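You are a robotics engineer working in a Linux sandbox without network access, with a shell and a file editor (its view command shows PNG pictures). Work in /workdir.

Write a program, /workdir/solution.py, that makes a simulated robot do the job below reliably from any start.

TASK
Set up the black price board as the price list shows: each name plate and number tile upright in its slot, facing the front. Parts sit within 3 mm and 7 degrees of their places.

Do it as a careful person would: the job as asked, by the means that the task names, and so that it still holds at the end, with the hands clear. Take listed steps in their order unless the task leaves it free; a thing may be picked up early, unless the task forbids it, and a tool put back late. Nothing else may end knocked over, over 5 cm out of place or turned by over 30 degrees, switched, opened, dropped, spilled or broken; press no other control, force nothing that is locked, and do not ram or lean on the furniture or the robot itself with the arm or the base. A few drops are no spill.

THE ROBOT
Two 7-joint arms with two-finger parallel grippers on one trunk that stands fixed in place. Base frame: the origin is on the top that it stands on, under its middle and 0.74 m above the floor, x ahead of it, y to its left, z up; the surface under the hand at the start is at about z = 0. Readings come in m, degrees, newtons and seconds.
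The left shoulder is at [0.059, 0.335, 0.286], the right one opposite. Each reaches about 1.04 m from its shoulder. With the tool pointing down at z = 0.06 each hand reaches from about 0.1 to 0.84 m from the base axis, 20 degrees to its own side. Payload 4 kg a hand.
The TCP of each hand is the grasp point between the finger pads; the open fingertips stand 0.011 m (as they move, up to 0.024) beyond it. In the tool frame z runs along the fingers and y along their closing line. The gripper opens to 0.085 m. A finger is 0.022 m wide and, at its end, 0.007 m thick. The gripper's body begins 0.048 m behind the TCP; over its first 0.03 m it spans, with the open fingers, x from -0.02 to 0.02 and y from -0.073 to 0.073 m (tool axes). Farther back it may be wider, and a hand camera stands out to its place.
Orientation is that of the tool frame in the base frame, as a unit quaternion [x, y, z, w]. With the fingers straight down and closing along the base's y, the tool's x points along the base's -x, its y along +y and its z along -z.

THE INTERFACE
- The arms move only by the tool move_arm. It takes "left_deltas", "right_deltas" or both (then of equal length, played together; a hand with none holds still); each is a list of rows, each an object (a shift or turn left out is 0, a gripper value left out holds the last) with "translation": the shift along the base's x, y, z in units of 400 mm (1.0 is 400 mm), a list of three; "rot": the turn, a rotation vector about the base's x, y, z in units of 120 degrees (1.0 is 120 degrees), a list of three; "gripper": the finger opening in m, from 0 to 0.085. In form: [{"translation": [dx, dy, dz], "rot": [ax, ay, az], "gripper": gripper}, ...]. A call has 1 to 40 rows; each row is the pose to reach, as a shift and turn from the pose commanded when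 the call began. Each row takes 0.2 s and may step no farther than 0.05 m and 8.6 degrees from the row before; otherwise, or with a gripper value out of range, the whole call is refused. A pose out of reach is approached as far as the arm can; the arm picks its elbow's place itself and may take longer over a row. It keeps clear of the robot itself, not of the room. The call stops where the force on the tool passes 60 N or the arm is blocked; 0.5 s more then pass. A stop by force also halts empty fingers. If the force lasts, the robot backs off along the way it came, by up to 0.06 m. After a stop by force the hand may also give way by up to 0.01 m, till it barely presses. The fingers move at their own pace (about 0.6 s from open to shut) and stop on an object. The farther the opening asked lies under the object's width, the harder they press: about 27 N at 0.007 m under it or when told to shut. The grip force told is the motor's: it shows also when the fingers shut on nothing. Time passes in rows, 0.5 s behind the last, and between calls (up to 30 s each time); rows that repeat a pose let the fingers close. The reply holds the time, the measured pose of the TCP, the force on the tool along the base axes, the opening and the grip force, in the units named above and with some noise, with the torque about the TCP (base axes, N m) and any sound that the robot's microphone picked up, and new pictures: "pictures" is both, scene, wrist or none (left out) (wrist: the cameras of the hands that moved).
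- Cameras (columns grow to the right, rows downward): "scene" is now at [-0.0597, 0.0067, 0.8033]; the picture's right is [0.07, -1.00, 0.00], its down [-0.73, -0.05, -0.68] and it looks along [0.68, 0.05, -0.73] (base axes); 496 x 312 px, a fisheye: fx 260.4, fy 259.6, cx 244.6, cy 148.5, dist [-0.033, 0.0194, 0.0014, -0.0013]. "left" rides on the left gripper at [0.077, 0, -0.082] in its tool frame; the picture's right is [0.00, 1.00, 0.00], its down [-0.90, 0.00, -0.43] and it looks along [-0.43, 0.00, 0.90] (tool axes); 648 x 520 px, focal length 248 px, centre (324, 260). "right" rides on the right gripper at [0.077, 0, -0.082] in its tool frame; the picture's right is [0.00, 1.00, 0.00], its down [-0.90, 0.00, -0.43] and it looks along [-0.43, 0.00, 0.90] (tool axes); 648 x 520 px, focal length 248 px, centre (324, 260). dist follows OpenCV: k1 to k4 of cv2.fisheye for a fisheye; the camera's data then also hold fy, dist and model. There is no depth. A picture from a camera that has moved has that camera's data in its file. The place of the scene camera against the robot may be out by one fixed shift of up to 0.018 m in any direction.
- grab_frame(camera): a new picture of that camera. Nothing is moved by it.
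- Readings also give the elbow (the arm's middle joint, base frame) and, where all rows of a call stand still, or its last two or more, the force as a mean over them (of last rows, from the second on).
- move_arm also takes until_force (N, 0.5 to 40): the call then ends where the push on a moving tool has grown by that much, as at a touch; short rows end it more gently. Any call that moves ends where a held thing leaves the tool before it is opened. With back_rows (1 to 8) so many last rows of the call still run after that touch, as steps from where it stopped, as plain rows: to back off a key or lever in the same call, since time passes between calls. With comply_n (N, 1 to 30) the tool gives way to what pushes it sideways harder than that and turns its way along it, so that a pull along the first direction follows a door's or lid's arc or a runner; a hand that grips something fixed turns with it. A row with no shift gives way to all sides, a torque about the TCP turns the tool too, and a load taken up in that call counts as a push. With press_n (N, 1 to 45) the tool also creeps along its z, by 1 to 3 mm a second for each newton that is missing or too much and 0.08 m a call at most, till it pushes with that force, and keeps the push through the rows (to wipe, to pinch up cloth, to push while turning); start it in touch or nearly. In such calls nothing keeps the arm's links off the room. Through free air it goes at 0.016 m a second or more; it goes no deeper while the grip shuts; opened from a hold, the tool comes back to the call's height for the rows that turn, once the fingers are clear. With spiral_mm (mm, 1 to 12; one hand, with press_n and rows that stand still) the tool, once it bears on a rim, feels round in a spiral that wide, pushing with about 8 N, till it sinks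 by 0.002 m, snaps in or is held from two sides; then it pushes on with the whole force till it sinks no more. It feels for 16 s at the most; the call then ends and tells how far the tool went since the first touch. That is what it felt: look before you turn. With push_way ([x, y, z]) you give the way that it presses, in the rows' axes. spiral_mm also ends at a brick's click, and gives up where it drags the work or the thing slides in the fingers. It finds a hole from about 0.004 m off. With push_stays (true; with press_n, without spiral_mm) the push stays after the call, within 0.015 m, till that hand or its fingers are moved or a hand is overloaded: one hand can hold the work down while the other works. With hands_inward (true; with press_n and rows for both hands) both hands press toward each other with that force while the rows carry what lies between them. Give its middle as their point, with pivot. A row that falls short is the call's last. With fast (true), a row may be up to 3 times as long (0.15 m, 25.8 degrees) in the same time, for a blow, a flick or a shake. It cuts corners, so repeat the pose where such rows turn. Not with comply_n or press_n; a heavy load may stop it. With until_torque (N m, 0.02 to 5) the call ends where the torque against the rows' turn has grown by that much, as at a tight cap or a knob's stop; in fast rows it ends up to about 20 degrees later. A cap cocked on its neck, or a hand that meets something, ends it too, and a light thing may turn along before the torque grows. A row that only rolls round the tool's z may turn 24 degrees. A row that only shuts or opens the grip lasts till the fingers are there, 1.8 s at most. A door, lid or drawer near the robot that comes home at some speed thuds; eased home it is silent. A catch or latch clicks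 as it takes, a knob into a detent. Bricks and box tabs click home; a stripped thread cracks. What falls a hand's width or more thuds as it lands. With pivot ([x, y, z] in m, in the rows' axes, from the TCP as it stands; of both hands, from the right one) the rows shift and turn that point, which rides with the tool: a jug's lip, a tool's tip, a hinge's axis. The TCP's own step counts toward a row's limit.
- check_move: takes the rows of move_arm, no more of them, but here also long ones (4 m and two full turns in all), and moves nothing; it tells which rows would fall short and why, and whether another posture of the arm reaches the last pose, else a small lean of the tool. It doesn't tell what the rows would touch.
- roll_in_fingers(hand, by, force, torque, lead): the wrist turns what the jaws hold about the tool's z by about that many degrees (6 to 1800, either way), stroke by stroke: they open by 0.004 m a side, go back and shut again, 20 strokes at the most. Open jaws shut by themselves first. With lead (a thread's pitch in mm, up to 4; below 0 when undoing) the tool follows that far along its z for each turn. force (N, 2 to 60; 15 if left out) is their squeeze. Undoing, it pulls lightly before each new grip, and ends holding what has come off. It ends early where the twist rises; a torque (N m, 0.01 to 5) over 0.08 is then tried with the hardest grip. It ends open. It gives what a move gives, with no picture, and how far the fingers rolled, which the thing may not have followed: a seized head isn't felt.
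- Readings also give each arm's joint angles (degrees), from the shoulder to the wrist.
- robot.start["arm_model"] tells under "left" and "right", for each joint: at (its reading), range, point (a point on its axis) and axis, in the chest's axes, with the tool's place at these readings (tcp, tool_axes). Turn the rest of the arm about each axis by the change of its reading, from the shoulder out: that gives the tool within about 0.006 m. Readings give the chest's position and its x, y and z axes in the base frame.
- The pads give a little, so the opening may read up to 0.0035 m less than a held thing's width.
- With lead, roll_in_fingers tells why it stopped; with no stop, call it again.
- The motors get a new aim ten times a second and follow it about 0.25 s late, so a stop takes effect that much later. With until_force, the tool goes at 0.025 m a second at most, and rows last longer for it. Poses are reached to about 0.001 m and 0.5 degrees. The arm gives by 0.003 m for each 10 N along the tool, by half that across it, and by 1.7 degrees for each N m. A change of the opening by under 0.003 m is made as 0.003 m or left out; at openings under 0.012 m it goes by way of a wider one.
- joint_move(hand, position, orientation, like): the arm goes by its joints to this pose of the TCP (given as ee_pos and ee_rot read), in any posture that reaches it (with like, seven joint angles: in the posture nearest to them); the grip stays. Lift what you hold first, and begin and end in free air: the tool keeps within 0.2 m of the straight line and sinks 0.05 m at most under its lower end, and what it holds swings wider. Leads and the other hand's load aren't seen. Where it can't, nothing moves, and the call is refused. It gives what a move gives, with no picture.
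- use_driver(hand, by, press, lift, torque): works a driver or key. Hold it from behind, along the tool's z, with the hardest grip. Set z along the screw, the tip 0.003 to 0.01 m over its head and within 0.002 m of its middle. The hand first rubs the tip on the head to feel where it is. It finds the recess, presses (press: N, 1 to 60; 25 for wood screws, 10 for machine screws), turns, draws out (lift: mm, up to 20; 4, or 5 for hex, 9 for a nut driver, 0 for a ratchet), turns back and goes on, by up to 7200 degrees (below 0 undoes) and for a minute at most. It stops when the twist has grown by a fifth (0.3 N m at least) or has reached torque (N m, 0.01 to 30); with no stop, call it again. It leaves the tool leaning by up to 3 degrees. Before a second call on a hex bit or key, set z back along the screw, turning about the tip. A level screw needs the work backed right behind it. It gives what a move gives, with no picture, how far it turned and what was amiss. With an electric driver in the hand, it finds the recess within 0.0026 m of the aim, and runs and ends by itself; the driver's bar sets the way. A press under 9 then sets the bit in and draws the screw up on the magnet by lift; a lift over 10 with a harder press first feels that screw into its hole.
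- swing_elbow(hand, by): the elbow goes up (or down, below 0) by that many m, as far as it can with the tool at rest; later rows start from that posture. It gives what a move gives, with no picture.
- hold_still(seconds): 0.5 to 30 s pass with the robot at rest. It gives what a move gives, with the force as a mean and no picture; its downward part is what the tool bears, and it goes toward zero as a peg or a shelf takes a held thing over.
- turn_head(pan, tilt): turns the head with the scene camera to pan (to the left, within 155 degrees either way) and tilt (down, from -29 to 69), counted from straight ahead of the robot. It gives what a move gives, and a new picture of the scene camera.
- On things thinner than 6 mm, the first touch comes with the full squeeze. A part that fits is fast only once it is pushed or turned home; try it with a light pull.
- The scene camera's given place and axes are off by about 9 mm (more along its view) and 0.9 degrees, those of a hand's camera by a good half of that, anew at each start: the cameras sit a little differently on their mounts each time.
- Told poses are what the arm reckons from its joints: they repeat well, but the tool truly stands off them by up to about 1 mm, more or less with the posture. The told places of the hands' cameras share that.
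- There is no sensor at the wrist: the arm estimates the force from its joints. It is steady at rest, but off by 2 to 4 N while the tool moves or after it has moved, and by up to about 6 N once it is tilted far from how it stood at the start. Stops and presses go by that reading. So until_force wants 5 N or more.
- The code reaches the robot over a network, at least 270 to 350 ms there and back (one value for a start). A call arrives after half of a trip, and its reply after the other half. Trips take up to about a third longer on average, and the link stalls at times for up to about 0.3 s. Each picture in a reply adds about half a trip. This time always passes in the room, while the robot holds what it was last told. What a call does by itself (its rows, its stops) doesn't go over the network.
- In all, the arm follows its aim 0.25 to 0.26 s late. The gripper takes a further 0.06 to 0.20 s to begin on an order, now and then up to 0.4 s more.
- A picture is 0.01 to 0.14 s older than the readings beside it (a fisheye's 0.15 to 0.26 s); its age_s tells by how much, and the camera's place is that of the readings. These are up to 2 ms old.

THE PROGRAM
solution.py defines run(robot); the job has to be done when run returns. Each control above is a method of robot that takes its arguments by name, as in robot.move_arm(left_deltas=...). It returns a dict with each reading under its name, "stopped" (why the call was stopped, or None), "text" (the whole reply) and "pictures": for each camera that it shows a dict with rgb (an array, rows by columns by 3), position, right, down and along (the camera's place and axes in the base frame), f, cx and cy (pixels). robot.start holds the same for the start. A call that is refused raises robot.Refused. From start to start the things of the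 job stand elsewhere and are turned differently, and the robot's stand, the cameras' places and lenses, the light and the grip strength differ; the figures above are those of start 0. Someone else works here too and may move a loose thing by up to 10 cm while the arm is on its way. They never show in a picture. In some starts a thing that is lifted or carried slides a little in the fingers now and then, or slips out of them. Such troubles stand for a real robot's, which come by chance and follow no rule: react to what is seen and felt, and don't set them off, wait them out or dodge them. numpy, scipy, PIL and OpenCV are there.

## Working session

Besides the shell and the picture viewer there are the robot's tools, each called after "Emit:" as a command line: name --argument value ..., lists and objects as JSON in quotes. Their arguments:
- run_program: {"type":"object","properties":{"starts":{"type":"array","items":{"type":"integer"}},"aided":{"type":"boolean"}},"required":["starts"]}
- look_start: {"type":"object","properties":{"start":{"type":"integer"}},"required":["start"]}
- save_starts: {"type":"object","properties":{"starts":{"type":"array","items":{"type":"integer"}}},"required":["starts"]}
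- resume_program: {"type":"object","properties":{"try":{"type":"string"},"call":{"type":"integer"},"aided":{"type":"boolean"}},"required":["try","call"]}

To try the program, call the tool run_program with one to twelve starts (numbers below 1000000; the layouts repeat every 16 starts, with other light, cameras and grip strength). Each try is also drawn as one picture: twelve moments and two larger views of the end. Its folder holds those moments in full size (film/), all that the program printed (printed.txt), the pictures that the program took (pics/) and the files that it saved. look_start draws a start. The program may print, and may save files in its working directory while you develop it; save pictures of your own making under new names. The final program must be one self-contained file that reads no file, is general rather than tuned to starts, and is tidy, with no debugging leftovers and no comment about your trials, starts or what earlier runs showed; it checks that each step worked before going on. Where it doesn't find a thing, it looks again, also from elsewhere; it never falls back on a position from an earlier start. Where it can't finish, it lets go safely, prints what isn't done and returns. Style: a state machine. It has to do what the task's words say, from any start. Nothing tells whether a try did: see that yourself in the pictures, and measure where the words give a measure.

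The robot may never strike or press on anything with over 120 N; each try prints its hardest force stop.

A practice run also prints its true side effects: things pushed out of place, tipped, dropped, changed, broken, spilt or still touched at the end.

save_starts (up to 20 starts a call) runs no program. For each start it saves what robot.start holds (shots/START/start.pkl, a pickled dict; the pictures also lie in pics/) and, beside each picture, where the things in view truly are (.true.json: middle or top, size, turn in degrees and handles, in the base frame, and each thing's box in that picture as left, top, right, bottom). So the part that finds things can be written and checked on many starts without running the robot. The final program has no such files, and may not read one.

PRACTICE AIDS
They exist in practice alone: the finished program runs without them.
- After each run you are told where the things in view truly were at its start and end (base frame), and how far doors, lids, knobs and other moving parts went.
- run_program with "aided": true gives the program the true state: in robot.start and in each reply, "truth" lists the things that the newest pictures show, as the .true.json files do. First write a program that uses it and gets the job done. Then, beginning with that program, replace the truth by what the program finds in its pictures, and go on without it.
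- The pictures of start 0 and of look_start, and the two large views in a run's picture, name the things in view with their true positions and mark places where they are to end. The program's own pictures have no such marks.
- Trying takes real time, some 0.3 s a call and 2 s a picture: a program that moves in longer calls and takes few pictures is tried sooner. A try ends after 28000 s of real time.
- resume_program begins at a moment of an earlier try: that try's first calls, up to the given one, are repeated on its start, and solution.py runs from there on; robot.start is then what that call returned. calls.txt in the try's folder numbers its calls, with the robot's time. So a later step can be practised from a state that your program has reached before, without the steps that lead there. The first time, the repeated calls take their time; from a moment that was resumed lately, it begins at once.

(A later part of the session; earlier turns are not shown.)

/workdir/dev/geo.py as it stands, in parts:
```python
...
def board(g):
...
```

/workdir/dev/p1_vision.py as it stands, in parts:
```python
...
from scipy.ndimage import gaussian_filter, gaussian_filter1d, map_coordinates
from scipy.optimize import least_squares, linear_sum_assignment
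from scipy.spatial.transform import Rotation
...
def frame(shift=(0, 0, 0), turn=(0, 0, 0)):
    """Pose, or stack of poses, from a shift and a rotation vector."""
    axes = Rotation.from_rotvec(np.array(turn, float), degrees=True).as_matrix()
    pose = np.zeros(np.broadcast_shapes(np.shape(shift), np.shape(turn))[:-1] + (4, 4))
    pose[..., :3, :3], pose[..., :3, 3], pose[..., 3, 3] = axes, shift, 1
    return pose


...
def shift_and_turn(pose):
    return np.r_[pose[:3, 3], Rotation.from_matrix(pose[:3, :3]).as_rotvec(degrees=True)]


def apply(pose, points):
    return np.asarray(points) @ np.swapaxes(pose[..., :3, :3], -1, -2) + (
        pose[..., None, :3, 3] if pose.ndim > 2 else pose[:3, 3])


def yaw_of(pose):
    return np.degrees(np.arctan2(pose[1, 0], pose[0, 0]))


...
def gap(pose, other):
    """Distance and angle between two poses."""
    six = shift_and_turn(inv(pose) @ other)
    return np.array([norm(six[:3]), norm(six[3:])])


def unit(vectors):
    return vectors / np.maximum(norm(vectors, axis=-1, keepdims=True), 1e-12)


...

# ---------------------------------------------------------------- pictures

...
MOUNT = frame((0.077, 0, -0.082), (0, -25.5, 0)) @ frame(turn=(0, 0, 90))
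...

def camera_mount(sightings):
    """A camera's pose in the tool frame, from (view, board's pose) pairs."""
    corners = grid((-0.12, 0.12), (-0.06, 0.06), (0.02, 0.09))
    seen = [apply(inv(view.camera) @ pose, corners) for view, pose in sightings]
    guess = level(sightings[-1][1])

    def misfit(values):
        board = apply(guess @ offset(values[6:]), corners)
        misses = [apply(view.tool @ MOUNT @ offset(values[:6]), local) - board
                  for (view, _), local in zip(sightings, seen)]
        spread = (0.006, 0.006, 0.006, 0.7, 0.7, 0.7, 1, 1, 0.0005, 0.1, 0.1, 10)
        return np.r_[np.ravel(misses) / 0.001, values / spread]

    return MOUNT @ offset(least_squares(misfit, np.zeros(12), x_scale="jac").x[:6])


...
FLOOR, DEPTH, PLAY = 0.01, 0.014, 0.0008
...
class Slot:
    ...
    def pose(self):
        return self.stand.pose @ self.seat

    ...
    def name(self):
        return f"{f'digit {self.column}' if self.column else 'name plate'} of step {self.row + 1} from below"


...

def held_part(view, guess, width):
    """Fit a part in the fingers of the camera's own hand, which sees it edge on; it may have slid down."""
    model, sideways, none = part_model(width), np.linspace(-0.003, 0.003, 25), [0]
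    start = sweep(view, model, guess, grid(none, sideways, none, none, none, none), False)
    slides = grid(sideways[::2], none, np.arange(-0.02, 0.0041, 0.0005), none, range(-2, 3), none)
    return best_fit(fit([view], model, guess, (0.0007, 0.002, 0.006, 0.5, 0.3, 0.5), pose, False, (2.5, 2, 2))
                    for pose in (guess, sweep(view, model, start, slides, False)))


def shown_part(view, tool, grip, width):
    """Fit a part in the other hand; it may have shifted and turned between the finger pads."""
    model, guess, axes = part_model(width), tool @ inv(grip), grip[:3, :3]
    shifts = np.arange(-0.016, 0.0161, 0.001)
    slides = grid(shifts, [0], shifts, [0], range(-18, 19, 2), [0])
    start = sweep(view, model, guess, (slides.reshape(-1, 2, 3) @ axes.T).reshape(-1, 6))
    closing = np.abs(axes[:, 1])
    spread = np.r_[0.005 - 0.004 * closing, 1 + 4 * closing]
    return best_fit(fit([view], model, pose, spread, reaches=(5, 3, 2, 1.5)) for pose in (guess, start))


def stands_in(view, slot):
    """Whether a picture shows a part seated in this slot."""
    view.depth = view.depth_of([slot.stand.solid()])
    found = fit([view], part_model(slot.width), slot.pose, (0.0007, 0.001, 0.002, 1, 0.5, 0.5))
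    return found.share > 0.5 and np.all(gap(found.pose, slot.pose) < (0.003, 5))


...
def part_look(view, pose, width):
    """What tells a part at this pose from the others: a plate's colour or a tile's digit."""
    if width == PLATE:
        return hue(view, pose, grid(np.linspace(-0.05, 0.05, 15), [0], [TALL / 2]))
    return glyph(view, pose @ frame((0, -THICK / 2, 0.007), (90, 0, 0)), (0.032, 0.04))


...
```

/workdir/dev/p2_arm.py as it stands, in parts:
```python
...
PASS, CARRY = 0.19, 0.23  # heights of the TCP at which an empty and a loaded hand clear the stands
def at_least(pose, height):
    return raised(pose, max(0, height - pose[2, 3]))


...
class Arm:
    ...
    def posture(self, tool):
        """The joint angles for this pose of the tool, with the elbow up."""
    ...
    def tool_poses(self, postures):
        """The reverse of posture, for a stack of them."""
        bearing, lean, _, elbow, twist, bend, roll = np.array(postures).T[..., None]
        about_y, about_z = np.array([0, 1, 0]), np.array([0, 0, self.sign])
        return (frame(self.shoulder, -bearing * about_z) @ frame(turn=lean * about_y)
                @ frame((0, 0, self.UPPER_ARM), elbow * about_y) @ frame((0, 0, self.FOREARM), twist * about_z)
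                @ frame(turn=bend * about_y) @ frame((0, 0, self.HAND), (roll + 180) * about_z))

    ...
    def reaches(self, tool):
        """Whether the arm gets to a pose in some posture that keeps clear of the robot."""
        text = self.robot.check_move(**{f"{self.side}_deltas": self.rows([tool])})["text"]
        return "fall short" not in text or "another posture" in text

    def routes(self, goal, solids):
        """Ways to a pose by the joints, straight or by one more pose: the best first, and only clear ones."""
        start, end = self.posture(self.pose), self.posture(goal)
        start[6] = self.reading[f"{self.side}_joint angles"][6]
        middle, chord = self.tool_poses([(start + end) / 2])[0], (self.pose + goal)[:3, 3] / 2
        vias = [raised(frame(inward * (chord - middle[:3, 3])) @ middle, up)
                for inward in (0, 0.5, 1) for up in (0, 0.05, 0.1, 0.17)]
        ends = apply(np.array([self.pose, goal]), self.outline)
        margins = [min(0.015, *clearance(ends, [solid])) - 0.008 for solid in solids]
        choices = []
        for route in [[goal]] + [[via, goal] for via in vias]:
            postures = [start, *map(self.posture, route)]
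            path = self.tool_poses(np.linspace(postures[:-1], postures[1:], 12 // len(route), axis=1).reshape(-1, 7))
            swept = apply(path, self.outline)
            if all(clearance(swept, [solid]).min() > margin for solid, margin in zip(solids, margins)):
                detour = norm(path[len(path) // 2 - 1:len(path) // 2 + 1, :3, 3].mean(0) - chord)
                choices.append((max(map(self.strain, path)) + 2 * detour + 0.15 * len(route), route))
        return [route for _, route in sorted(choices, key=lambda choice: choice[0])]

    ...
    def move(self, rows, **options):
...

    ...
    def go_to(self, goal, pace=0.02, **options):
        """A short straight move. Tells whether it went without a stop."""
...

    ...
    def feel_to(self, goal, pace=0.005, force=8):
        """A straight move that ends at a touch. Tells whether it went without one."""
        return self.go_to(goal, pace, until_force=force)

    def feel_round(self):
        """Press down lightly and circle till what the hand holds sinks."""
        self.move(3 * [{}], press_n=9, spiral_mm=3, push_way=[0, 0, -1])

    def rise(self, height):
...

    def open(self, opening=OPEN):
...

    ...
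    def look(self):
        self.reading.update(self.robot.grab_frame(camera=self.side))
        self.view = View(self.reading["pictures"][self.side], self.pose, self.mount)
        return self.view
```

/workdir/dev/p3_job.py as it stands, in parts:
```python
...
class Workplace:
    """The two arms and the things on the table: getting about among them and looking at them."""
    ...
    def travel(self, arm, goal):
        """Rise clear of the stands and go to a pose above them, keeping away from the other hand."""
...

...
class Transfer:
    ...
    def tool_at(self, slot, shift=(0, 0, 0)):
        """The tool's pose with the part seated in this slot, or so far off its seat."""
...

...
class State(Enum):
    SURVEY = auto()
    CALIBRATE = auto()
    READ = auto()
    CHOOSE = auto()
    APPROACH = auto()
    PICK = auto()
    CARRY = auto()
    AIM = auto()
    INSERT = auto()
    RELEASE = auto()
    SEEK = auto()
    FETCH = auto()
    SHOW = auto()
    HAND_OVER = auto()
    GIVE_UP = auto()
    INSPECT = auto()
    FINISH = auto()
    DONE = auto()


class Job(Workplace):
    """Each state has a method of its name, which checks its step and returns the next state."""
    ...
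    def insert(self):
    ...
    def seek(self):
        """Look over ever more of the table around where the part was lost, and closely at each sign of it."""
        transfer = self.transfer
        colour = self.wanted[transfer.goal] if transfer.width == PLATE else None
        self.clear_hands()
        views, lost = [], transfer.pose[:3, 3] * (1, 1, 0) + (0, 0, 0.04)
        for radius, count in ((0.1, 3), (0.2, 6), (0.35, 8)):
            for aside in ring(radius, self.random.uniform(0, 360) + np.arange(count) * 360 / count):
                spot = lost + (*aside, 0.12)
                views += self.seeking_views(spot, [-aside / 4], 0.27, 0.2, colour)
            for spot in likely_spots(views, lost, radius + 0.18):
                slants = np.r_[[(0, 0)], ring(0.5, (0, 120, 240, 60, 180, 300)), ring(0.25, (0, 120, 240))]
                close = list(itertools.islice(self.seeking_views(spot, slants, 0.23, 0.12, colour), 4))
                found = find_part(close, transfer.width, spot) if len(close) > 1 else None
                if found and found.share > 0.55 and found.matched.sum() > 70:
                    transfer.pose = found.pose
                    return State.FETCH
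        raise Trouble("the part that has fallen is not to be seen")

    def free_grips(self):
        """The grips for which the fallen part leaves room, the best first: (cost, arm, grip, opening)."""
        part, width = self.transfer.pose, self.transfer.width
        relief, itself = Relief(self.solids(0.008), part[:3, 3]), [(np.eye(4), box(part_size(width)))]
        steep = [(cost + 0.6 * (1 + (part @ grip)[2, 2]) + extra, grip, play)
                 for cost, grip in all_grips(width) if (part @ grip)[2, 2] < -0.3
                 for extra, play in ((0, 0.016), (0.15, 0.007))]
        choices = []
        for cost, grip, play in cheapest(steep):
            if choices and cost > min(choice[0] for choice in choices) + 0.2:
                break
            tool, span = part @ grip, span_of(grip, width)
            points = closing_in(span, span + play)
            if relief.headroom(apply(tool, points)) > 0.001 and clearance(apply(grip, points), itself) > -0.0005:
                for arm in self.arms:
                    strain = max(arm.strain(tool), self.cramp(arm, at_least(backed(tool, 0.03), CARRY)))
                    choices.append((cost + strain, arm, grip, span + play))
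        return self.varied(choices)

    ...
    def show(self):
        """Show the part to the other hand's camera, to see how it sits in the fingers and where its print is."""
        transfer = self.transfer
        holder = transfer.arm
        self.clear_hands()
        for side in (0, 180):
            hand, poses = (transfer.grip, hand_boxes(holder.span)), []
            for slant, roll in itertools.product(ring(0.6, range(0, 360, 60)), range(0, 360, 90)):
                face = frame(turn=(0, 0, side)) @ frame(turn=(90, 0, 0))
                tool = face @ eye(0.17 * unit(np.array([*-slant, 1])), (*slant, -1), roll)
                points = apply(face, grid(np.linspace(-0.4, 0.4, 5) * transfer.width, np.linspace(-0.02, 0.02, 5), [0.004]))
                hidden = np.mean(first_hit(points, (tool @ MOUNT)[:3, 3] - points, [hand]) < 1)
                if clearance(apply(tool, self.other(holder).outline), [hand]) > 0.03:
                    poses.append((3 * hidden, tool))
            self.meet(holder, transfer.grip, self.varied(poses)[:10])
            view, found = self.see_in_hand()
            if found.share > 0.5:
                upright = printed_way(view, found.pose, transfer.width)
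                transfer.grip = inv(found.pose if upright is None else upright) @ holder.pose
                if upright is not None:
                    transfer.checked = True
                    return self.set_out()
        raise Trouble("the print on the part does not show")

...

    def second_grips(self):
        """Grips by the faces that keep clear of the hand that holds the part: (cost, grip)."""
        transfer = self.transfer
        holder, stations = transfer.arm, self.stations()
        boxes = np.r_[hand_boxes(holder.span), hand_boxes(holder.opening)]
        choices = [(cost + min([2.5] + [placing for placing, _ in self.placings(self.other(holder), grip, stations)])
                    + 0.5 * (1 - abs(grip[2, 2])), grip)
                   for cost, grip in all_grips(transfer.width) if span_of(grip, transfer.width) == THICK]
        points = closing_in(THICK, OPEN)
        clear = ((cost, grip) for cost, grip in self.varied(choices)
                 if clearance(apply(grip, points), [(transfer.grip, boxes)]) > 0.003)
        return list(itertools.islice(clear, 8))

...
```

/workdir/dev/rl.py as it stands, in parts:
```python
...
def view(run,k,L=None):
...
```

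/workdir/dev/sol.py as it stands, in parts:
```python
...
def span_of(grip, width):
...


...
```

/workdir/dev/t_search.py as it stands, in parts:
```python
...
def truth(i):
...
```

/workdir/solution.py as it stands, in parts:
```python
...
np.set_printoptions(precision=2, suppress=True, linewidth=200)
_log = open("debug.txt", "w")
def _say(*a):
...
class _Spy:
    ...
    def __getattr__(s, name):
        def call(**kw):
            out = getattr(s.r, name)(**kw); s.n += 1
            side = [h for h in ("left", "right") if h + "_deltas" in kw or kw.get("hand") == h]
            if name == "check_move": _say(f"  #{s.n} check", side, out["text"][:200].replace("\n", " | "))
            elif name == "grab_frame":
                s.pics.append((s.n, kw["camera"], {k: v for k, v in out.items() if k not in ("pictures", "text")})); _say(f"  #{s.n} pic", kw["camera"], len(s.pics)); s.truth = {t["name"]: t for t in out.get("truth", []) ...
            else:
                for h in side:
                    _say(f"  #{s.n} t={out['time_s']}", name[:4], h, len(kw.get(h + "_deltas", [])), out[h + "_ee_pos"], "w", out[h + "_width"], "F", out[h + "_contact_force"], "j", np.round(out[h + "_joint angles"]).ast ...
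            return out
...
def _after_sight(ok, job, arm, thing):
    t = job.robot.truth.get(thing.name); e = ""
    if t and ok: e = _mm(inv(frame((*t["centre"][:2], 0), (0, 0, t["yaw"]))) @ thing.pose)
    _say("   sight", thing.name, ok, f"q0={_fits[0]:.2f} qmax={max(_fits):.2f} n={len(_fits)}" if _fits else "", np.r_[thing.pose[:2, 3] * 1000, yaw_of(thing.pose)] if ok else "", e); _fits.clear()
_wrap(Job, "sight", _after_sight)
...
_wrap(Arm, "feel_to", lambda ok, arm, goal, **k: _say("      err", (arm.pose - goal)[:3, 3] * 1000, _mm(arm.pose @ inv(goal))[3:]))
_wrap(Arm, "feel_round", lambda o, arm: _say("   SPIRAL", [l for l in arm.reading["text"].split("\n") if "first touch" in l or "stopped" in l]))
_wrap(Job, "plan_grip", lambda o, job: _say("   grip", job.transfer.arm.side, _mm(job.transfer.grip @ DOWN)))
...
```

```bash
cd /workdir/dev; cat > p9_debug.py <<'EOF'


# ==== DEBUG (development builds only)
import time as _time, pickle as _pickle, copy as _copy
np.set_printoptions(precision=2, suppress=True, linewidth=200)
_log = open("debug.txt", "w")
def _say(*a):
    print(*a, file=_log, flush=True)
def _mm(p):
    s = shift_and_turn(p); return np.r_[s[:3] * 1000, s[3:]]
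class _Spy:
    def __init__(s, robot):
        s.r, s.start, s.Refused, s.n, s.truth, s.t = robot, robot.start, robot.Refused, 0, {}, 0; s.pics = []; s.all = []
    def __getattr__(s, name):
        def call(**kw):
            try: out = getattr(s.r, name)(**kw)
            except s.Refused as e: s.n += 1; _say(f"  #{s.n} refused", name, str(e)[:200]); raise
            s.n += 1; s.t = out.get("time_s", s.t)
            side = [h for h in ("left", "right") if h + "_deltas" in kw or kw.get("hand") == h]
            if name == "check_move": _say(f"  #{s.n} check", side, out["text"][:200].replace("\n", " | "))
            elif name == "grab_frame":
                s.pics.append((s.n, kw["camera"], {k: v for k, v in out.items() if k not in ("pictures", "text")})); _say(f"  #{s.n} pic", kw["camera"], len(s.pics)); s.truth = {t["name"]: t for t in out.get("truth", [])}; s.all = out.get("truth", [])
            else:
                for h in side:
                    _say(f"  #{s.n} t={out['time_s']}", name[:4], h, len(kw.get(h + "_deltas", [])), out[h + "_ee_pos"], "w", out[h + "_width"], "F", out[h + "_contact_force"], "j", np.round(out[h + "_joint angles"]).astype(int), (out["stopped"] or "")[:150], [f"{k}: {v}" for k, v in out.items() if "sound" in k or "heard" in k or "micro" in k] or "")
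                    if out["stopped"] and "until_force" not in kw: _say("   STOPPED", out["stopped"][:200])
            return out
        return call
def _wrap(owner, name, after):
    old = getattr(owner, name) if not isinstance(owner, dict) else owner[name]
    def new(*a, **k):
        out = old(*a, **k); after(out, *a, **k); return out
    if isinstance(owner, dict): owner[name] = new
    else: setattr(owner, name, new)
_G = globals(); _job = []; _last = [None]; _events = []
_wrap(_G, "track", lambda f, *a, **k: _fits.append(f.quality))
_wrap(_G, "fit", lambda f, *a, **k: _last.__setitem__(0, f))
_fits = []
def _after_sight(ok, job, arm, thing):
    t = job.robot.truth.get(thing.name); e = ""
    if t and ok: e = _mm(inv(frame((*t["centre"][:2], 0), (0, 0, t["yaw"]))) @ thing.pose)
    _say("   sight", thing.name, ok, f"q0={_fits[0]:.2f} qmax={max(_fits):.2f} n={len(_fits)}" if _fits else "", np.r_[thing.pose[:2, 3] * 1000, yaw_of(thing.pose)] if ok else "", e); _fits.clear()
_wrap(Workplace, "sight", _after_sight)
_tools, _sights, _state = [], [], [""]
_wrap(Arm, "look", lambda v, arm: (_tools.append(v.tool), setattr(v, "k", len(_tools))))
_old_sight = Workplace.sight
def _sight(job, arm, thing):
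    if _tools and arm.view.tool is _tools[-1]:
        _sights.append(dict(k=len(_tools), state=_state[0], name=thing.name, prior=thing.pose, calibrated=arm.calibrated, mount=inv(arm.view.tool) @ arm.view.camera, free=np.packbits(arm.view.free), filled=[s.filled for s in getattr(thing, "slots", [])]))
    return _old_sight(job, arm, thing)
Workplace.sight = _sight
def _event(kind, **k):
    job = _job[0]; t = job.transfer
    _events.append(dict(kind=kind, state=_state[0], k=len(_tools), poses=[x.pose for x in job.things], filled=[s.filled for s in job.slots], readings=dict((k, v) for k, v in job.arms[0].reading.items() if k not in ("pictures", "text", "truth")),
                        arms=[(a.span, a.opening) for a in job.arms], goal=t and job.slots.index(t.goal), want=t and job.wanted[t.goal], grip=t and t.grip, side=t and t.arm and t.arm.side, lost=t and t.pose, **k))
def _near(p):
    T = [t for t in _job[0].robot.all if t["size"][0] < 0.13]
    if not T: return ""
    t = min(T, key=lambda t: norm(t["centre"] - p[:3, 3])); return f"true {t['name']} d={1000 * norm(t['centre'] - p[:3, 3]):.1f} tilt={t.get('tilt')} z={t.get('foot_top_z')}"
def _f(f): return f"share={f.share:.2f} n={f.matched.sum()}"
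_wrap(_G, "held_part", lambda f, view, guess, width: _say("   held", _f(f), _mm(inv(guess) @ f.pose)))
_wrap(_G, "shown_part", lambda f, view, tool, grip, width: (_say("   shown k", view.k, _f(f), _mm(grip @ inv(tool) @ f.pose), _near(f.pose)), _event("shown", tool=tool, found=f.pose)))
_wrap(_G, "printed_way", lambda p, view, pose, width: _say("   printed", None if p is None else _mm(inv(pose) @ p)[3:]))
_wrap(_G, "stands_in", lambda ok, view, slot: (_say("   stands k", view.k, ok, _f(_last[0]), _mm(inv(slot.pose) @ _last[0].pose)), _event("stands", slot=_job[0].slots.index(slot))))
_wrap(_G, "likely_spots", lambda S, views, middle, reach: (_say("   spots", [v.k for v in views], np.round(middle, 3), reach, np.round(np.array(S) * 1000).tolist()), _event("spots", ks=[v.k for v in views], middle=middle, reach=reach)))
_wrap(_G, "find_part", lambda f, views, width, spot: (_say("   find", [v.k for v in views], _f(f), _mm(f.pose), _near(f.pose)), _event("find", ks=[v.k for v in views], spot=spot, found=f.pose)))
def _gr(g, w): return f"span {span_of(g, w)} tip {np.round(apply(g, (0, 0, .024)) * 1000)} z {np.round(g[:3, 2], 2)}"
_wrap(Job, "free_grips", lambda G, job: (_say("   free", len(G), [(round(c, 2), a.side, _gr(g, job.transfer.width), round(o, 3), round(np.degrees(np.arccos(-(job.transfer.pose @ g)[2, 2])))) for c, a, g, o in G[:1]]), _event("free")))
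_wrap(Job, "second_grips", lambda G, job: (_say("   second", len(G), [(round(c, 2), _gr(g, job.transfer.width)) for c, g in G[:1]]), _event("second")))
_wrap(Job, "take", lambda o, job, arm, part: _say("   take", arm.side, _gr(job.transfer.grip, job.transfer.width), "w", arm.width))
_wrap(_G, "camera_mount", lambda e, S: _say("   mount", _mm(inv(MOUNT) @ e), "resid", np.array([gap(v.tool @ e @ inv(v.camera) @ p, S[-1][0].tool @ e @ inv(S[-1][0].camera) @ S[-1][1]) * (1000, 1) for v, p in S]).ravel()))
_wrap(_G, "linear_sum_assignment", lambda o, m, **k: _say("   chosen", o[1], m[o], "\n   runner", np.array([np.delete(r, c).max() for r, c in zip(m, o[1])])))
_wrap(Arm, "feel_to", lambda ok, arm, goal, **k: _say("      err" if ok else "   touch", (arm.pose - goal)[:3, 3] * 1000, _mm(arm.pose @ inv(goal))[3:]))
_wrap(Arm, "feel_round", lambda o, arm: _say("   SPIRAL", [l for l in arm.reading["text"].split("\n") if "first touch" in l or "stopped" in l]))
_old_front = Workplace.front_views
def _front(job, thing, *a):
    for v in _old_front(job, thing, *a):
        if _state[0] == "INSPECT": _say("   likeness k", v.k, np.array([job.wanted[s] @ part_look(v, s.pose, s.width) for s in job.board.slots]))
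        yield v
Workplace.front_views = _front
def _sl(s): return s and f"{s.stand.name[:5]}{s.stand.slots.index(s)}"
for _s in State:
    if hasattr(Job, _s.name.lower()):
        def _mk(old, s=_s):
            def new(job):
                t = job.transfer; _state[0] = s.name
                _say(s.name, f"#{job.robot.n} t={job.robot.t} cpu={_time.process_time():.0f}", (_sl(t.source), "->", _sl(t.target), _sl(t.goal), t.arm.side, _gr(t.grip, t.width)) if t and s.name == "APPROACH" else "")
                try: return old(job)
                except Exception as e: _say("TROUBLE", s.name, repr(e)[:300]); raise
            return new
        setattr(Job, _s.name.lower(), _mk(getattr(Job, _s.name.lower())))
def run(robot):
    spy = _Spy(robot); job = Job(spy); _job.append(job)
    try: job.run()
    finally: _pickle.dump(dict(pics=spy.pics, tools=_tools, sights=_sights, events=_events, mounts={a.side: a.mount for a in job.arms}), open("log.pkl", "wb"))
EOF
cat > p8_drop.py <<'EOF'

# ==== PRACTICE: let parts fall on purpose
_rng = np.random.default_rng(); _dropped = []
_carry, _read = Job.carry, Job.read
def _let_fall(job):
    t = job.transfer; arm = t.arm
    arm.rise(CARRY); goal = at_least(t.tool_at(t.target), CARRY); f = _rng.uniform(0, 1.2)
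    a, b = arm.posture(arm.pose), arm.posture(goal)
    mid, nxt = arm.tool_poses([a + min(f, 1) * (b - a), a + (min(f, 1) + 0.02) * (b - a)])
    job.travel(arm, mid); step = unit(nxt[:3, 3] - mid[:3, 3]) * (1, 1, 0) * 0.012
    if f > 1:
        arm.go_to(t.tool_at(t.target, (0, -0.016, DEPTH + 0.03 + _rng.uniform(0, 0.07)))); step = step * 0
    rows = arm.rows([frame(step * min(k, 5)) @ arm.pose for k in range(1, 11)]); rows[1]["gripper"] = 0.04; rows[6]["gripper"] = 0
    _say("DROP", round(f, 2)); arm.move(rows)
def _drop_carry(job):
    t = job.transfer
    if t not in _dropped:
        _dropped.append(t); _let_fall(job)
    return _carry(job)
Job.carry = _drop_carry
def _drop_read(job):
    out = _read(job)
    plates, tiles = job.queue[:3], job.queue[3:]
    job.queue = [plates[i] for i in _rng.permutation(3)[:_NP]] + [tiles[i] for i in _rng.permutation(9)[:_NT]]
    return out
Job.read = _drop_read
_NP, _NT = 2, 2
EOF
cat > build.sh <<'EOF'
#!/bin/sh
# build.sh [final|drop]
cd /workdir/dev
cat p1_vision.py p1b_stray.py p2_arm.py p2b_grips.py p3_job.py > sol.py
if [ "$1" = final ]; then cp sol.py ../solution.py; elif [ "$1" = drop ]; then cat sol.py p9_debug.py p8_drop.py > ../solution.py; else cat sol.py p9_debug.py > ../solution.py; fi
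python3 -m py_compile ../solution.py && wc -l ../solution.py
EOF
./build.sh; python3 -c "
import sys; sys.path.insert(0,'..')
import os; os.chdir('/tmp')
sys.path.insert(0,'/workdir')
import solution as s
print(s.Rotation.random(3,0).as_rotvec())
import scipy; print(scipy.__version__)
"
```

```text
1775 ../solution.py
[[ 1.27  0.29  0.71]
 [-2.43  1.27 -1.24]
 [-0.14  0.55  0.19]]
1.16.1
```

Emit:
run_program --starts '[28,1]' --aided true

```text
start 28: the program ran to its end; ended at 6460 s after 3306 calls; force stops 0; side effects: none; picture: runs/019_start28/film.png
truly, at the start (base frame, m): price board middle [0.221, -0.197, 0.062], turned -91.0 degrees; number zero tile middle [0.196, 0.214, 0.04], turned -100.0 degrees; number two tile middle [0.167, 0.054, 0.04], turned -100.0 degrees; number three tile middle [0.253, 0.203, 0.07], turned -100.0 degrees; number four tile middle [0.244, 0.15, 0.07], turned -100.0 degrees; number five tile middle [0.234, 0.097, 0.07], turned -100.0 degrees; number five tile middle [0.224, 0.044, 0.07], turned -100.0 degrees; number seven tile middle [0.301, 0.14, 0.1], turned -100.0 degrees; number eight tile middle [0.291, 0.087, 0.1], turned -100.0 degrees; number nine tile middle [0.281, 0.033, 0.1], turned -100.0 degrees; gouda name plate middle [0.239, -0.507, 0.118], turned -70.0 degrees; price list middle [0.538, -0.093, 0.133], turned -94.0 degrees; calculator middle [0.558, -0.68, 0.01], turned -102.0 degrees; plate rack middle [0.165, -0.533, 0.051], turned -70.0 degrees; number six tile middle [0.31, 0.193, 0.1], turned -100.0 degrees; number rack middle [0.239, 0.124, 0.042], turned -100.0 degrees
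truly, at the end (base frame, m): price board middle [0.221, -0.197, 0.062], turned -91.0 degrees; number zero tile middle [0.398, -0.486, 0.03], turned -120.0 degrees; number two tile middle [0.22, -0.276, 0.07], turned -90.0 degrees; number three tile middle [0.162, -0.274, 0.04], turned -91.0 degrees; number four tile middle [0.278, -0.277, 0.1], turned -90.0 degrees; number five tile middle [0.163, -0.215, 0.04], turned -90.0 degrees; number five tile middle [0.219, -0.321, 0.07], turned -90.0 degrees; number seven tile middle [0.279, -0.217, 0.1], turned -91.0 degrees; number eight tile middle [0.221, -0.215, 0.07], turned -92.0 degrees; number nine tile middle [0.277, -0.323, 0.1], turned -91.0 degrees; feta name plate middle [0.165, -0.099, 0.04], turned -91.0 degrees; gouda name plate middle [0.223, -0.099, 0.07], turned -91.0 degrees; brie name plate middle [0.281, -0.101, 0.1], turned -91.0 degrees; swiss name plate middle [0.141, -0.542, 0.066], turned -70.0 degrees; edam bar middle [0.243, 0.675, 0.038], turned -90.0 degrees; cheddar bar middle [0.309, 0.675, 0.038], turned -90.0 degrees
CARRY: the part has slipped out of the fingers
AIM: the left hand did not get where it should
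AIM: the left hand did not get where it should
AIM: the left hand did not get where it should
INSERT: the part did not go into its slot
INSERT: the part did not go into its slot
SHOW: the print on the part does not show
INSERT: the part did not go into its slot
INSERT: the part did not go into its slot
INSERT: the part did not go into its slot
SHOW: the print on the part does not show
AIM: the left hand did not get where it should
INSERT: the part did not go into its slot
INSERT: the part did not go into its slot
INSERT: the part did not go into its slot
Not done: digit 3 of step 1 from below

start 1: the program ran to its end; ended at 806 s after 346 calls; force stops 0; side effects: none; picture: runs/019_start1/film.png
truly, at the start (base frame, m): price board middle [0.27, -0.068, 0.062], turned -80.0 degrees; number zero tile middle [0.211, 0.389, 0.04], turned -95.0 degrees; number two tile middle [0.198, 0.227, 0.04], turned -95.0 degrees; number three tile middle [0.269, 0.384, 0.07], turned -95.0 degrees; number four tile middle [0.265, 0.33, 0.07], turned -95.0 degrees; number five tile middle [0.26, 0.276, 0.07], turned -95.0 degrees; number five tile middle [0.255, 0.222, 0.07], turned -95.0 degrees; number seven tile middle [0.322, 0.325, 0.1], turned -95.0 degrees; number eight tile middle [0.318, 0.271, 0.1], turned -95.0 degrees; number nine tile middle [0.313, 0.217, 0.1], turned -95.0 degrees; feta name plate middle [0.377, -0.366, 0.092], turned -97.0 degrees; gouda name plate middle [0.429, -0.372, 0.118], turned -97.0 degrees; brie name plate middle [0.274, -0.353, 0.04], turned -97.0 degrees; number six tile middle [0.327, 0.379, 0.1], turned -95.0 degrees; number rack middle [0.262, 0.303, 0.042], turned -95.0 degrees; price list middle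 [0.56, 0.021, 0.133], turned -92.0 degrees
truly, at the end (base frame, m): price board middle [0.27, -0.068, 0.062], turned -80.0 degrees; number zero tile middle [0.234, -0.2, 0.04], turned -81.0 degrees; number two tile middle [0.283, -0.145, 0.07], turned -81.0 degrees; number three tile middle [0.226, -0.155, 0.04], turned -81.0 degrees; number four tile middle [0.34, -0.135, 0.1], turned -81.0 degrees; number five tile middle [0.215, -0.095, 0.04], turned -81.0 degrees; number five tile middle [0.291, -0.189, 0.07], turned -80.0 degrees; number seven tile middle [0.33, -0.076, 0.1], turned -81.0 degrees; number eight tile middle [0.273, -0.086, 0.07], turned -80.0 degrees; number nine tile middle [0.348, -0.18, 0.1], turned -80.0 degrees; feta name plate middle [0.196, 0.019, 0.04], turned -80.0 degrees; gouda name plate middle [0.253, 0.029, 0.07], turned -80.0 degrees; brie name plate middle [0.31, 0.038, 0.1], turned -80.0 degrees; number six tile middle [0.327, 0.379, 0.1], turned -95.0 degrees; cheddar bar middle [0.359, 0.825, 0.038], turned -90.0 degrees; swiss name plate middle [0.326, -0.36, 0.066], turned -97.0 degrees
INSERT: the part did not go into its slot
The board is set up as the list shows.
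```

```bash
cd /workdir/runs/019_start28; grep -v '^  #\|^      err' debug.txt | cut -c1-220 | awk '/TROUBLE/{f=1} f' | head -150
```

```text
TROUBLE CARRY Trouble('the part has slipped out of the fingers')
SEEK #994 t=2032.9 cpu=52 
   spots [203, 204, 205] [0.23 0.1  0.04] 0.28 [[234.0, 101.0, 101.0]]
   find [206, 207, 208, 209] share=0.79 n=144 [ 233.96   95.48   71.33   -0.16    0.06 -100.77] true number three tile d=2.0 tilt=0 z=[0.04, 0.1]
FETCH #1009 t=2058.5 cpu=57 
   free 380 [(np.float64(0.1), 'left', 'span 0.008 tip [-2.  0. 10.] z [-0.21  0.   -0.98]', 0.024, 12)]
   take left span 0.008 tip [-2. -0. 10.] z [-0.21 -0.   -0.98] w 0.0081
SHOW #1019 t=2091.3 cpu=58 
   shown k 211 share=0.63 n=37 [-1.31  0.27 -0.41 -2.52 -0.89  0.07] true number three tile d=1.1 tilt=74 z=[0.354, 0.386]
   printed [0. 0. 0.]
CARRY #1028 t=2114.7 cpu=58 
   held share=0.72 n=42 [ 1.53  0.13  0.34  1.89  0.14 -0.52]
   sight number rack True q0=0.89 qmax=0.89 n=1 [ 238.79  124.37 -100.39] [-0.32 -0.27 -0.28  0.14  0.18 -0.39]
AIM #1031 t=2121.2 cpu=58 
   held share=0.71 n=47 [ 0.73  0.01  0.52  0.13 -0.11 -0.32]
   sight number rack True q0=0.86 qmax=0.86 n=1 [ 238.58  124.27 -100.37] [-0.19 -0.46  0.04  0.08  0.26 -0.37]
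INSERT #1034 t=2127.9 cpu=59 
   touch [ 0.14 -1.21  2.96] [-0.65  0.06 -0.08]
RELEASE #1036 t=2133.3 cpu=59 
   stands k 214 True share=0.94 n=46 [-0.25 -0.22  1.34 -0.26  0.07  0.76]
CHOOSE #1039 t=2137.0 cpu=59 
APPROACH #1045 t=2137.0 cpu=59 ('numbe6', '->', 'price2', 'price2', 'left', 'span 0.008 tip [3. 0. 8.] z [ 0.28  0.   -0.96]')
   sight number rack True q0=0.86 qmax=0.86 n=1 [ 238.38  124.17 -100.28] [-0.06 -0.64 -0.27  0.04  0.14 -0.28]
PICK #1047 t=2143.3 cpu=59 
   sight number rack True q0=0.87 qmax=0.87 n=1 [ 237.9   123.61 -100.26] [ 0.58 -1.01 -0.47 -0.08  0.1  -0.26]
   take left span 0.008 tip [3. 0. 9.] z [ 0.28  0.   -0.96] w 0.0081
CARRY #1052 t=2153.8 cpu=59 
   held share=0.83 n=55 [-1.01  0.25  0.81 -0.28 -0.38 -1.14]
   sight price board True q0=0.95 qmax=0.95 n=1 [ 220.39 -197.06  -90.99] [ 0.07 -0.61 -0.02 -0.19  0.05  0.01]
AIM #1055 t=2160.0 cpu=59 
   held share=0.85 n=56 [-0.07  0.1  -0.33  0.19 -0.15  0.07]
   sight price board True q0=0.95 qmax=0.95 n=1 [ 220.81 -196.81  -90.93] [-0.19 -0.19 -0.35 -0.17  0.05  0.07]
TROUBLE AIM Trouble('the left hand did not get where it should')
SHOW #1058 t=2164.7 cpu=59 
   shown k 219 share=0.59 n=35 [ 0.84  0.38  2.3  -2.33  1.33 -0.13] true number three tile d=2.7 tilt=55 z=[0.35, 0.391]
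   printed [ 0.  0. -0.]
CARRY #1066 t=2190.7 cpu=60 
   held share=0.74 n=37 [ 0.35 -0.52  0.52  1.47  0.02  0.86]
   sight price board True q0=0.85 qmax=0.85 n=1 [ 221.18 -196.95  -90.9 ] [-0.05  0.18 -1.07 -0.    0.14  0.1 ]
AIM #1068 t=2194.9 cpu=60 
   held share=0.76 n=50 [-0.46  0.22 -1.3   0.53 -0.2  -0.58]
   sight price board True q0=0.81 qmax=0.81 n=1 [ 220.46 -196.82  -90.94] [-0.17 -0.54 -0.6  -0.13  0.12  0.06]
INSERT #1071 t=2200.8 cpu=60 
RELEASE #1073 t=2205.9 cpu=60 
   stands k 222 True share=0.75 n=12 [ 0.94  1.32  0.05  0.2  -0.01  0.17]
CHOOSE #1076 t=2209.5 cpu=60 
APPROACH #1080 t=2209.5 cpu=61 ('price10', '->', 'price2', 'price2', 'left', 'span 0.008 tip [2. 0. 8.] z [ 0.14  0.   -0.99]')
   sight price board True q0=0.84 qmax=0.84 n=1 [ 220.78 -197.09  -90.87] [ 0.09 -0.22  0.24 -0.05  0.09  0.13]
PICK #1082 t=2213.6 cpu=61 
   sight price board True q0=0.84 qmax=0.84 n=1 [ 220.91 -196.89  -90.94] [-0.11 -0.09 -0.22  0.02  0.12  0.06]
   take left span 0.008 tip [ 2. -0.  8.] z [ 0.14 -0.   -0.99] w 0.0081
CARRY #1087 t=2223.1 cpu=61 
   held share=0.89 n=59 [-0.82 -0.74  0.02  0.16  0.    1.6 ]
   sight price board True q0=0.95 qmax=0.95 n=1 [ 220.61 -197.03  -90.87] [ 0.04 -0.39  0.39 -0.17  0.07  0.13]
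AIM #1090 t=2226.4 cpu=61 
   held share=0.94 n=62 [0.14 0.04 0.17 0.02 0.   0.32]
   sight price board True q0=0.95 qmax=0.95 n=1 [ 221.22 -196.94  -91.01] [-0.06  0.22 -0.09 -0.15  0.09 -0.01]
TROUBLE AIM Trouble('the left hand did not get where it should')
CARRY #1093 t=2231.0 cpu=61 
   held share=0.93 n=50 [-0.07 -0.05 -0.08 -0.26  0.04  0.05]
   sight price board True q0=0.95 qmax=0.95 n=1 [ 220.86 -197.04  -90.99] [ 0.04 -0.14  0.12 -0.15  0.01  0.01]
AIM #1096 t=2234.2 cpu=61 
   held share=0.89 n=59 [ 0.05  0.02  0.06  0.25 -0.02 -0.  ]
   sight price board True q0=0.95 qmax=0.95 n=1 [ 221.2  -196.88  -91.  ] [-0.13  0.2  -0.25 -0.14  0.07 -0.  ]
TROUBLE AIM Trouble('the left hand did not get where it should')
SHOW #1099 t=2238.6 cpu=61 
   shown k 229 share=0.77 n=46 [-0.27  1.42  1.14 -3.81 -1.03 -1.27] true number three tile d=1.3 tilt=46 z=[0.342, 0.397]
   printed [-0.  0.  0.]
CARRY #1105 t=2255.1 cpu=62 
   held share=0.56 n=28 [ 0.83 -2.04 -0.89 -0.39  0.43  0.19]
   sight price board True q0=0.92 qmax=0.92 n=1 [ 221.33 -196.6   -91.09] [-0.41  0.33 -0.7  -0.15  0.08 -0.09]
AIM #1107 t=2259.2 cpu=62 
   held share=0.65 n=31 [ 0.45 -0.72 -1.06  2.07  0.68 -0.24]
   sight price board True q0=0.91 qmax=0.91 n=1 [ 220.77 -197.02  -90.91] [ 0.02 -0.23 -0.54 -0.18  0.04  0.09]
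INSERT #1110 t=2265.9 cpu=62 
RELEASE #1112 t=2271.1 cpu=62 
   stands k 232 True share=0.89 n=25 [ 0.41 -0.81  0.67 -0.74 -0.11 -0.14]
CHOOSE #1115 t=2274.6 cpu=62 
APPROACH #1119 t=2274.6 cpu=62 ('price6', '->', 'price5', 'price2', 'left', 'span 0.008 tip [-0.  0.  8.] z [-0.  0. -1.]')
   sight price board True q0=0.89 qmax=0.89 n=1 [ 221.04 -197.01  -90.98] [ 0.01  0.05 -0.14 -0.11 -0.02  0.02]
PICK #1121 t=2278.6 cpu=63 
   sight price board True q0=0.92 qmax=0.92 n=1 [ 221.06 -197.3   -90.95] [ 0.3   0.06 -0.31 -0.09  0.06  0.05]
   take left span 0.008 tip [-0. -0.  8.] z [ 0. -0. -1.] w 0.0081
CARRY #1126 t=2289.2 cpu=63 
   held share=0.76 n=50 [-0.01  0.3   0.01 -0.2   0.36 -0.74]
   sight price board True q0=0.91 qmax=0.91 n=1 [ 220.64 -197.3   -90.93] [ 0.31 -0.35 -0.42 -0.15  0.    0.07]
AIM #1129 t=2293.2 cpu=63 
   held share=0.76 n=50 [-0.3   0.08 -0.05 -0.21  0.08 -0.48]
   sight price board True q0=0.85 qmax=0.85 n=1 [ 221.06 -197.1   -90.96] [ 0.1   0.06 -0.41 -0.12  0.02  0.04]
INSERT #1132 t=2299.9 cpu=63 
RELEASE #1134 t=2305.1 cpu=63 
   stands k 237 True share=0.85 n=29 [ 0.75 -0.32  1.15 -0.41 -0.   -0.27]
CHOOSE #1137 t=2309.2 cpu=63 
APPROACH #1143 t=2309.2 cpu=63 ('price5', '->', 'price10', 'price2', 'left', 'span 0.008 tip [2. 0. 8.] z [ 0.14  0.   -0.99]')
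   sight price board True q0=0.91 qmax=0.91 n=1 [ 220.6  -196.97  -90.91] [-0.02 -0.4  -0.04 -0.16  0.11  0.09]
PICK #1145 t=2313.8 cpu=63 
   sight price board True q0=0.93 qmax=0.93 n=1 [ 221.09 -197.15  -90.98] [ 0.15  0.1  -0.13 -0.07  0.1   0.02]
   take left span 0.008 tip [ 1. -0.  8.] z [ 0.14 -0.   -0.99] w 0.0081
CARRY #1150 t=2324.3 cpu=63 
   held share=0.76 n=50 [ 0.06  0.23  0.34 -0.46  0.07 -1.1 ]
   sight price board True q0=0.84 qmax=0.84 n=1 [ 221.06 -197.06  -90.97] [ 0.06  0.06  0.35 -0.04  0.1   0.03]
AIM #1153 t=2328.4 cpu=64 
   held share=0.80 n=53 [ 0.26  0.1   0.54  0.21  0.06 -0.02]
   sight price board True q0=0.81 qmax=0.81 n=1 [ 220.86 -197.12  -91.  ] [ 0.12 -0.14 -0.15 -0.03  0.08  0.  ]
INSERT #1156 t=2333.9 cpu=64 
   touch [-0.11 -0.27  2.3 ] [ 0.01 -0.35 -0.38]
RELEASE #1158 t=2339.5 cpu=64 
   stands k 242 True share=0.71 n=17 [ 0.28 -0.41  1.84 -0.41 -0.22  0.01]
CHOOSE #1161 t=2342.6 cpu=64 
APPROACH #1163 t=2342.6 cpu=64 ('price10', '->', 'price5', 'price2', 'left', 'span 0.008 tip [2. 0. 8.] z [ 0.14  0.   -0.99]')
   sight price board True q0=0.85 qmax=0.85 n=1 [ 220.98 -197.03  -91.04] [ 0.03 -0.02  0.56 -0.05  0.07 -0.04]
PICK #1165 t=2345.2 cpu=64 
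   sight price board True q0=0.89 qmax=0.89 n=1 [ 220.72 -196.79  -90.95] [-0.21 -0.29 -0.2  -0.06  0.14  0.05]
   take left span 0.008 tip [1. 0. 8.] z [ 0.14  0.   -0.99] w 0.0081
CARRY #1170 t=2354.8 cpu=64 
   held share=0.76 n=50 [-0.42  0.29  0.12 -0.32  0.04 -1.01]
   sight price board True q0=0.92 qmax=0.92 n=1 [ 220.54 -197.29  -91.05] [ 0.3  -0.45 -0.08 -0.22  0.04 -0.05]
AIM #1173 t=2358.5 cpu=64 
   held share=0.77 n=51 [-0.09  0.01 -0.08  0.02  0.   -0.13]
   sight price board True q0=0.88 qmax=0.88 n=1 [ 221.1  -197.26  -90.98] [ 0.26  0.1  -0.08 -0.03  0.06  0.02]
INSERT #1176 t=2365.2 cpu=64 
RELEASE #1178 t=2370.5 cpu=64 
   stands k 247 True share=0.79 n=22 [ 0.71 -0.43  0.85 -0.57 -0.06  0.  ]
CHOOSE #1181 t=2374.3 cpu=64 
APPROACH #1185 t=2374.3 cpu=65 ('price5', '->', 'price2', 'price2', 'left', 'span 0.008 tip [2. 0. 8.] z [ 0.14  0.   -0.99]')
   sight price board True q0=0.89 qmax=0.89 n=1 [ 220.97 -197.14  -90.97] [ 0.14 -0.03 -0.17 -0.18 -0.01  0.03]
PICK #1187 t=2386.3 cpu=65 
   sight price board True q0=0.84 qmax=0.84 n=1 [ 221.39 -197.09  -90.98] [ 0.09  0.4   0.49  0.12 -0.02  0.02]
   take left span 0.008 tip [2. 0. 8.] z [ 0.14  0.   -0.99] w 0.0081
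CARRY #1192 t=2396.7 cpu=65 
   held share=0.61 n=40 [ 0.68  0.02 -0.59 -0.14  0.03  0.16]
   sight price board True q0=0.92 qmax=0.92 n=1 [ 221.2  -196.93  -90.96] [-0.07  0.2   0.28 -0.13  0.06  0.04]
AIM #1195 t=2400.6 cpu=65 
   held share=0.64 n=42 [ 0.84  0.18 -0.66 -0.55 -0.62  0.98]
   sight price board True q0=0.83 qmax=0.83 n=1 [ 221.16 -197.37  -90.95] [ 0.36  0.17 -0.14  0.01  0.04  0.05]
INSERT #1198 t=2408.5 cpu=65 
RELEASE #1200 t=2413.6 cpu=65 
   stands k 252 True share=0.76 n=39 [-0.69  0.23  1.35  0.11 -0.37  0.12]
CHOOSE #1203 t=2417.3 cpu=65 
APPROACH #1207 t=2429.3 cpu=65 ('numbe0', '->', 'numbe6', 'price3', 'right', 'span 0.008 tip [0. 0. 8.] z [ 0.  0. -1.]')
   sight number rack True q0=0.90 qmax=0.90 n=1 [ 238.92  121.66 -100.41] 
PICK #1210 t=2439.2 cpu=65 
   sight number rack True q0=0.84 qmax=0.84 n=1 [ 238.78  121.5  -100.51] 
   take right span 0.008 tip [ 0. -0.  8.] z [ 0. -0. -1.] w 0.0081
CARRY #1215 t=2450.8 cpu=66 
   held share=0.79 n=52 [ 0.34  0.04 -0.35 -0.58 -0.27  0.23]
   sight number rack True q0=0.96 qmax=0.96 n=1 [ 239.19  121.67 -100.54] [ 2.26  0.6  -0.6   0.12 -0.04 -0.54]
AIM #1218 t=2455.1 cpu=66 
   held share=0.80 n=53 [ 0.08 -0.03  0.1  -0.01  0.02  0.  ]
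   sight number rack True q0=0.75 qmax=0.75 n=1 [ 239.35  122.07 -100.39] [ 1.84  0.68 -0.84  0.21 -0.14 -0.39]
```

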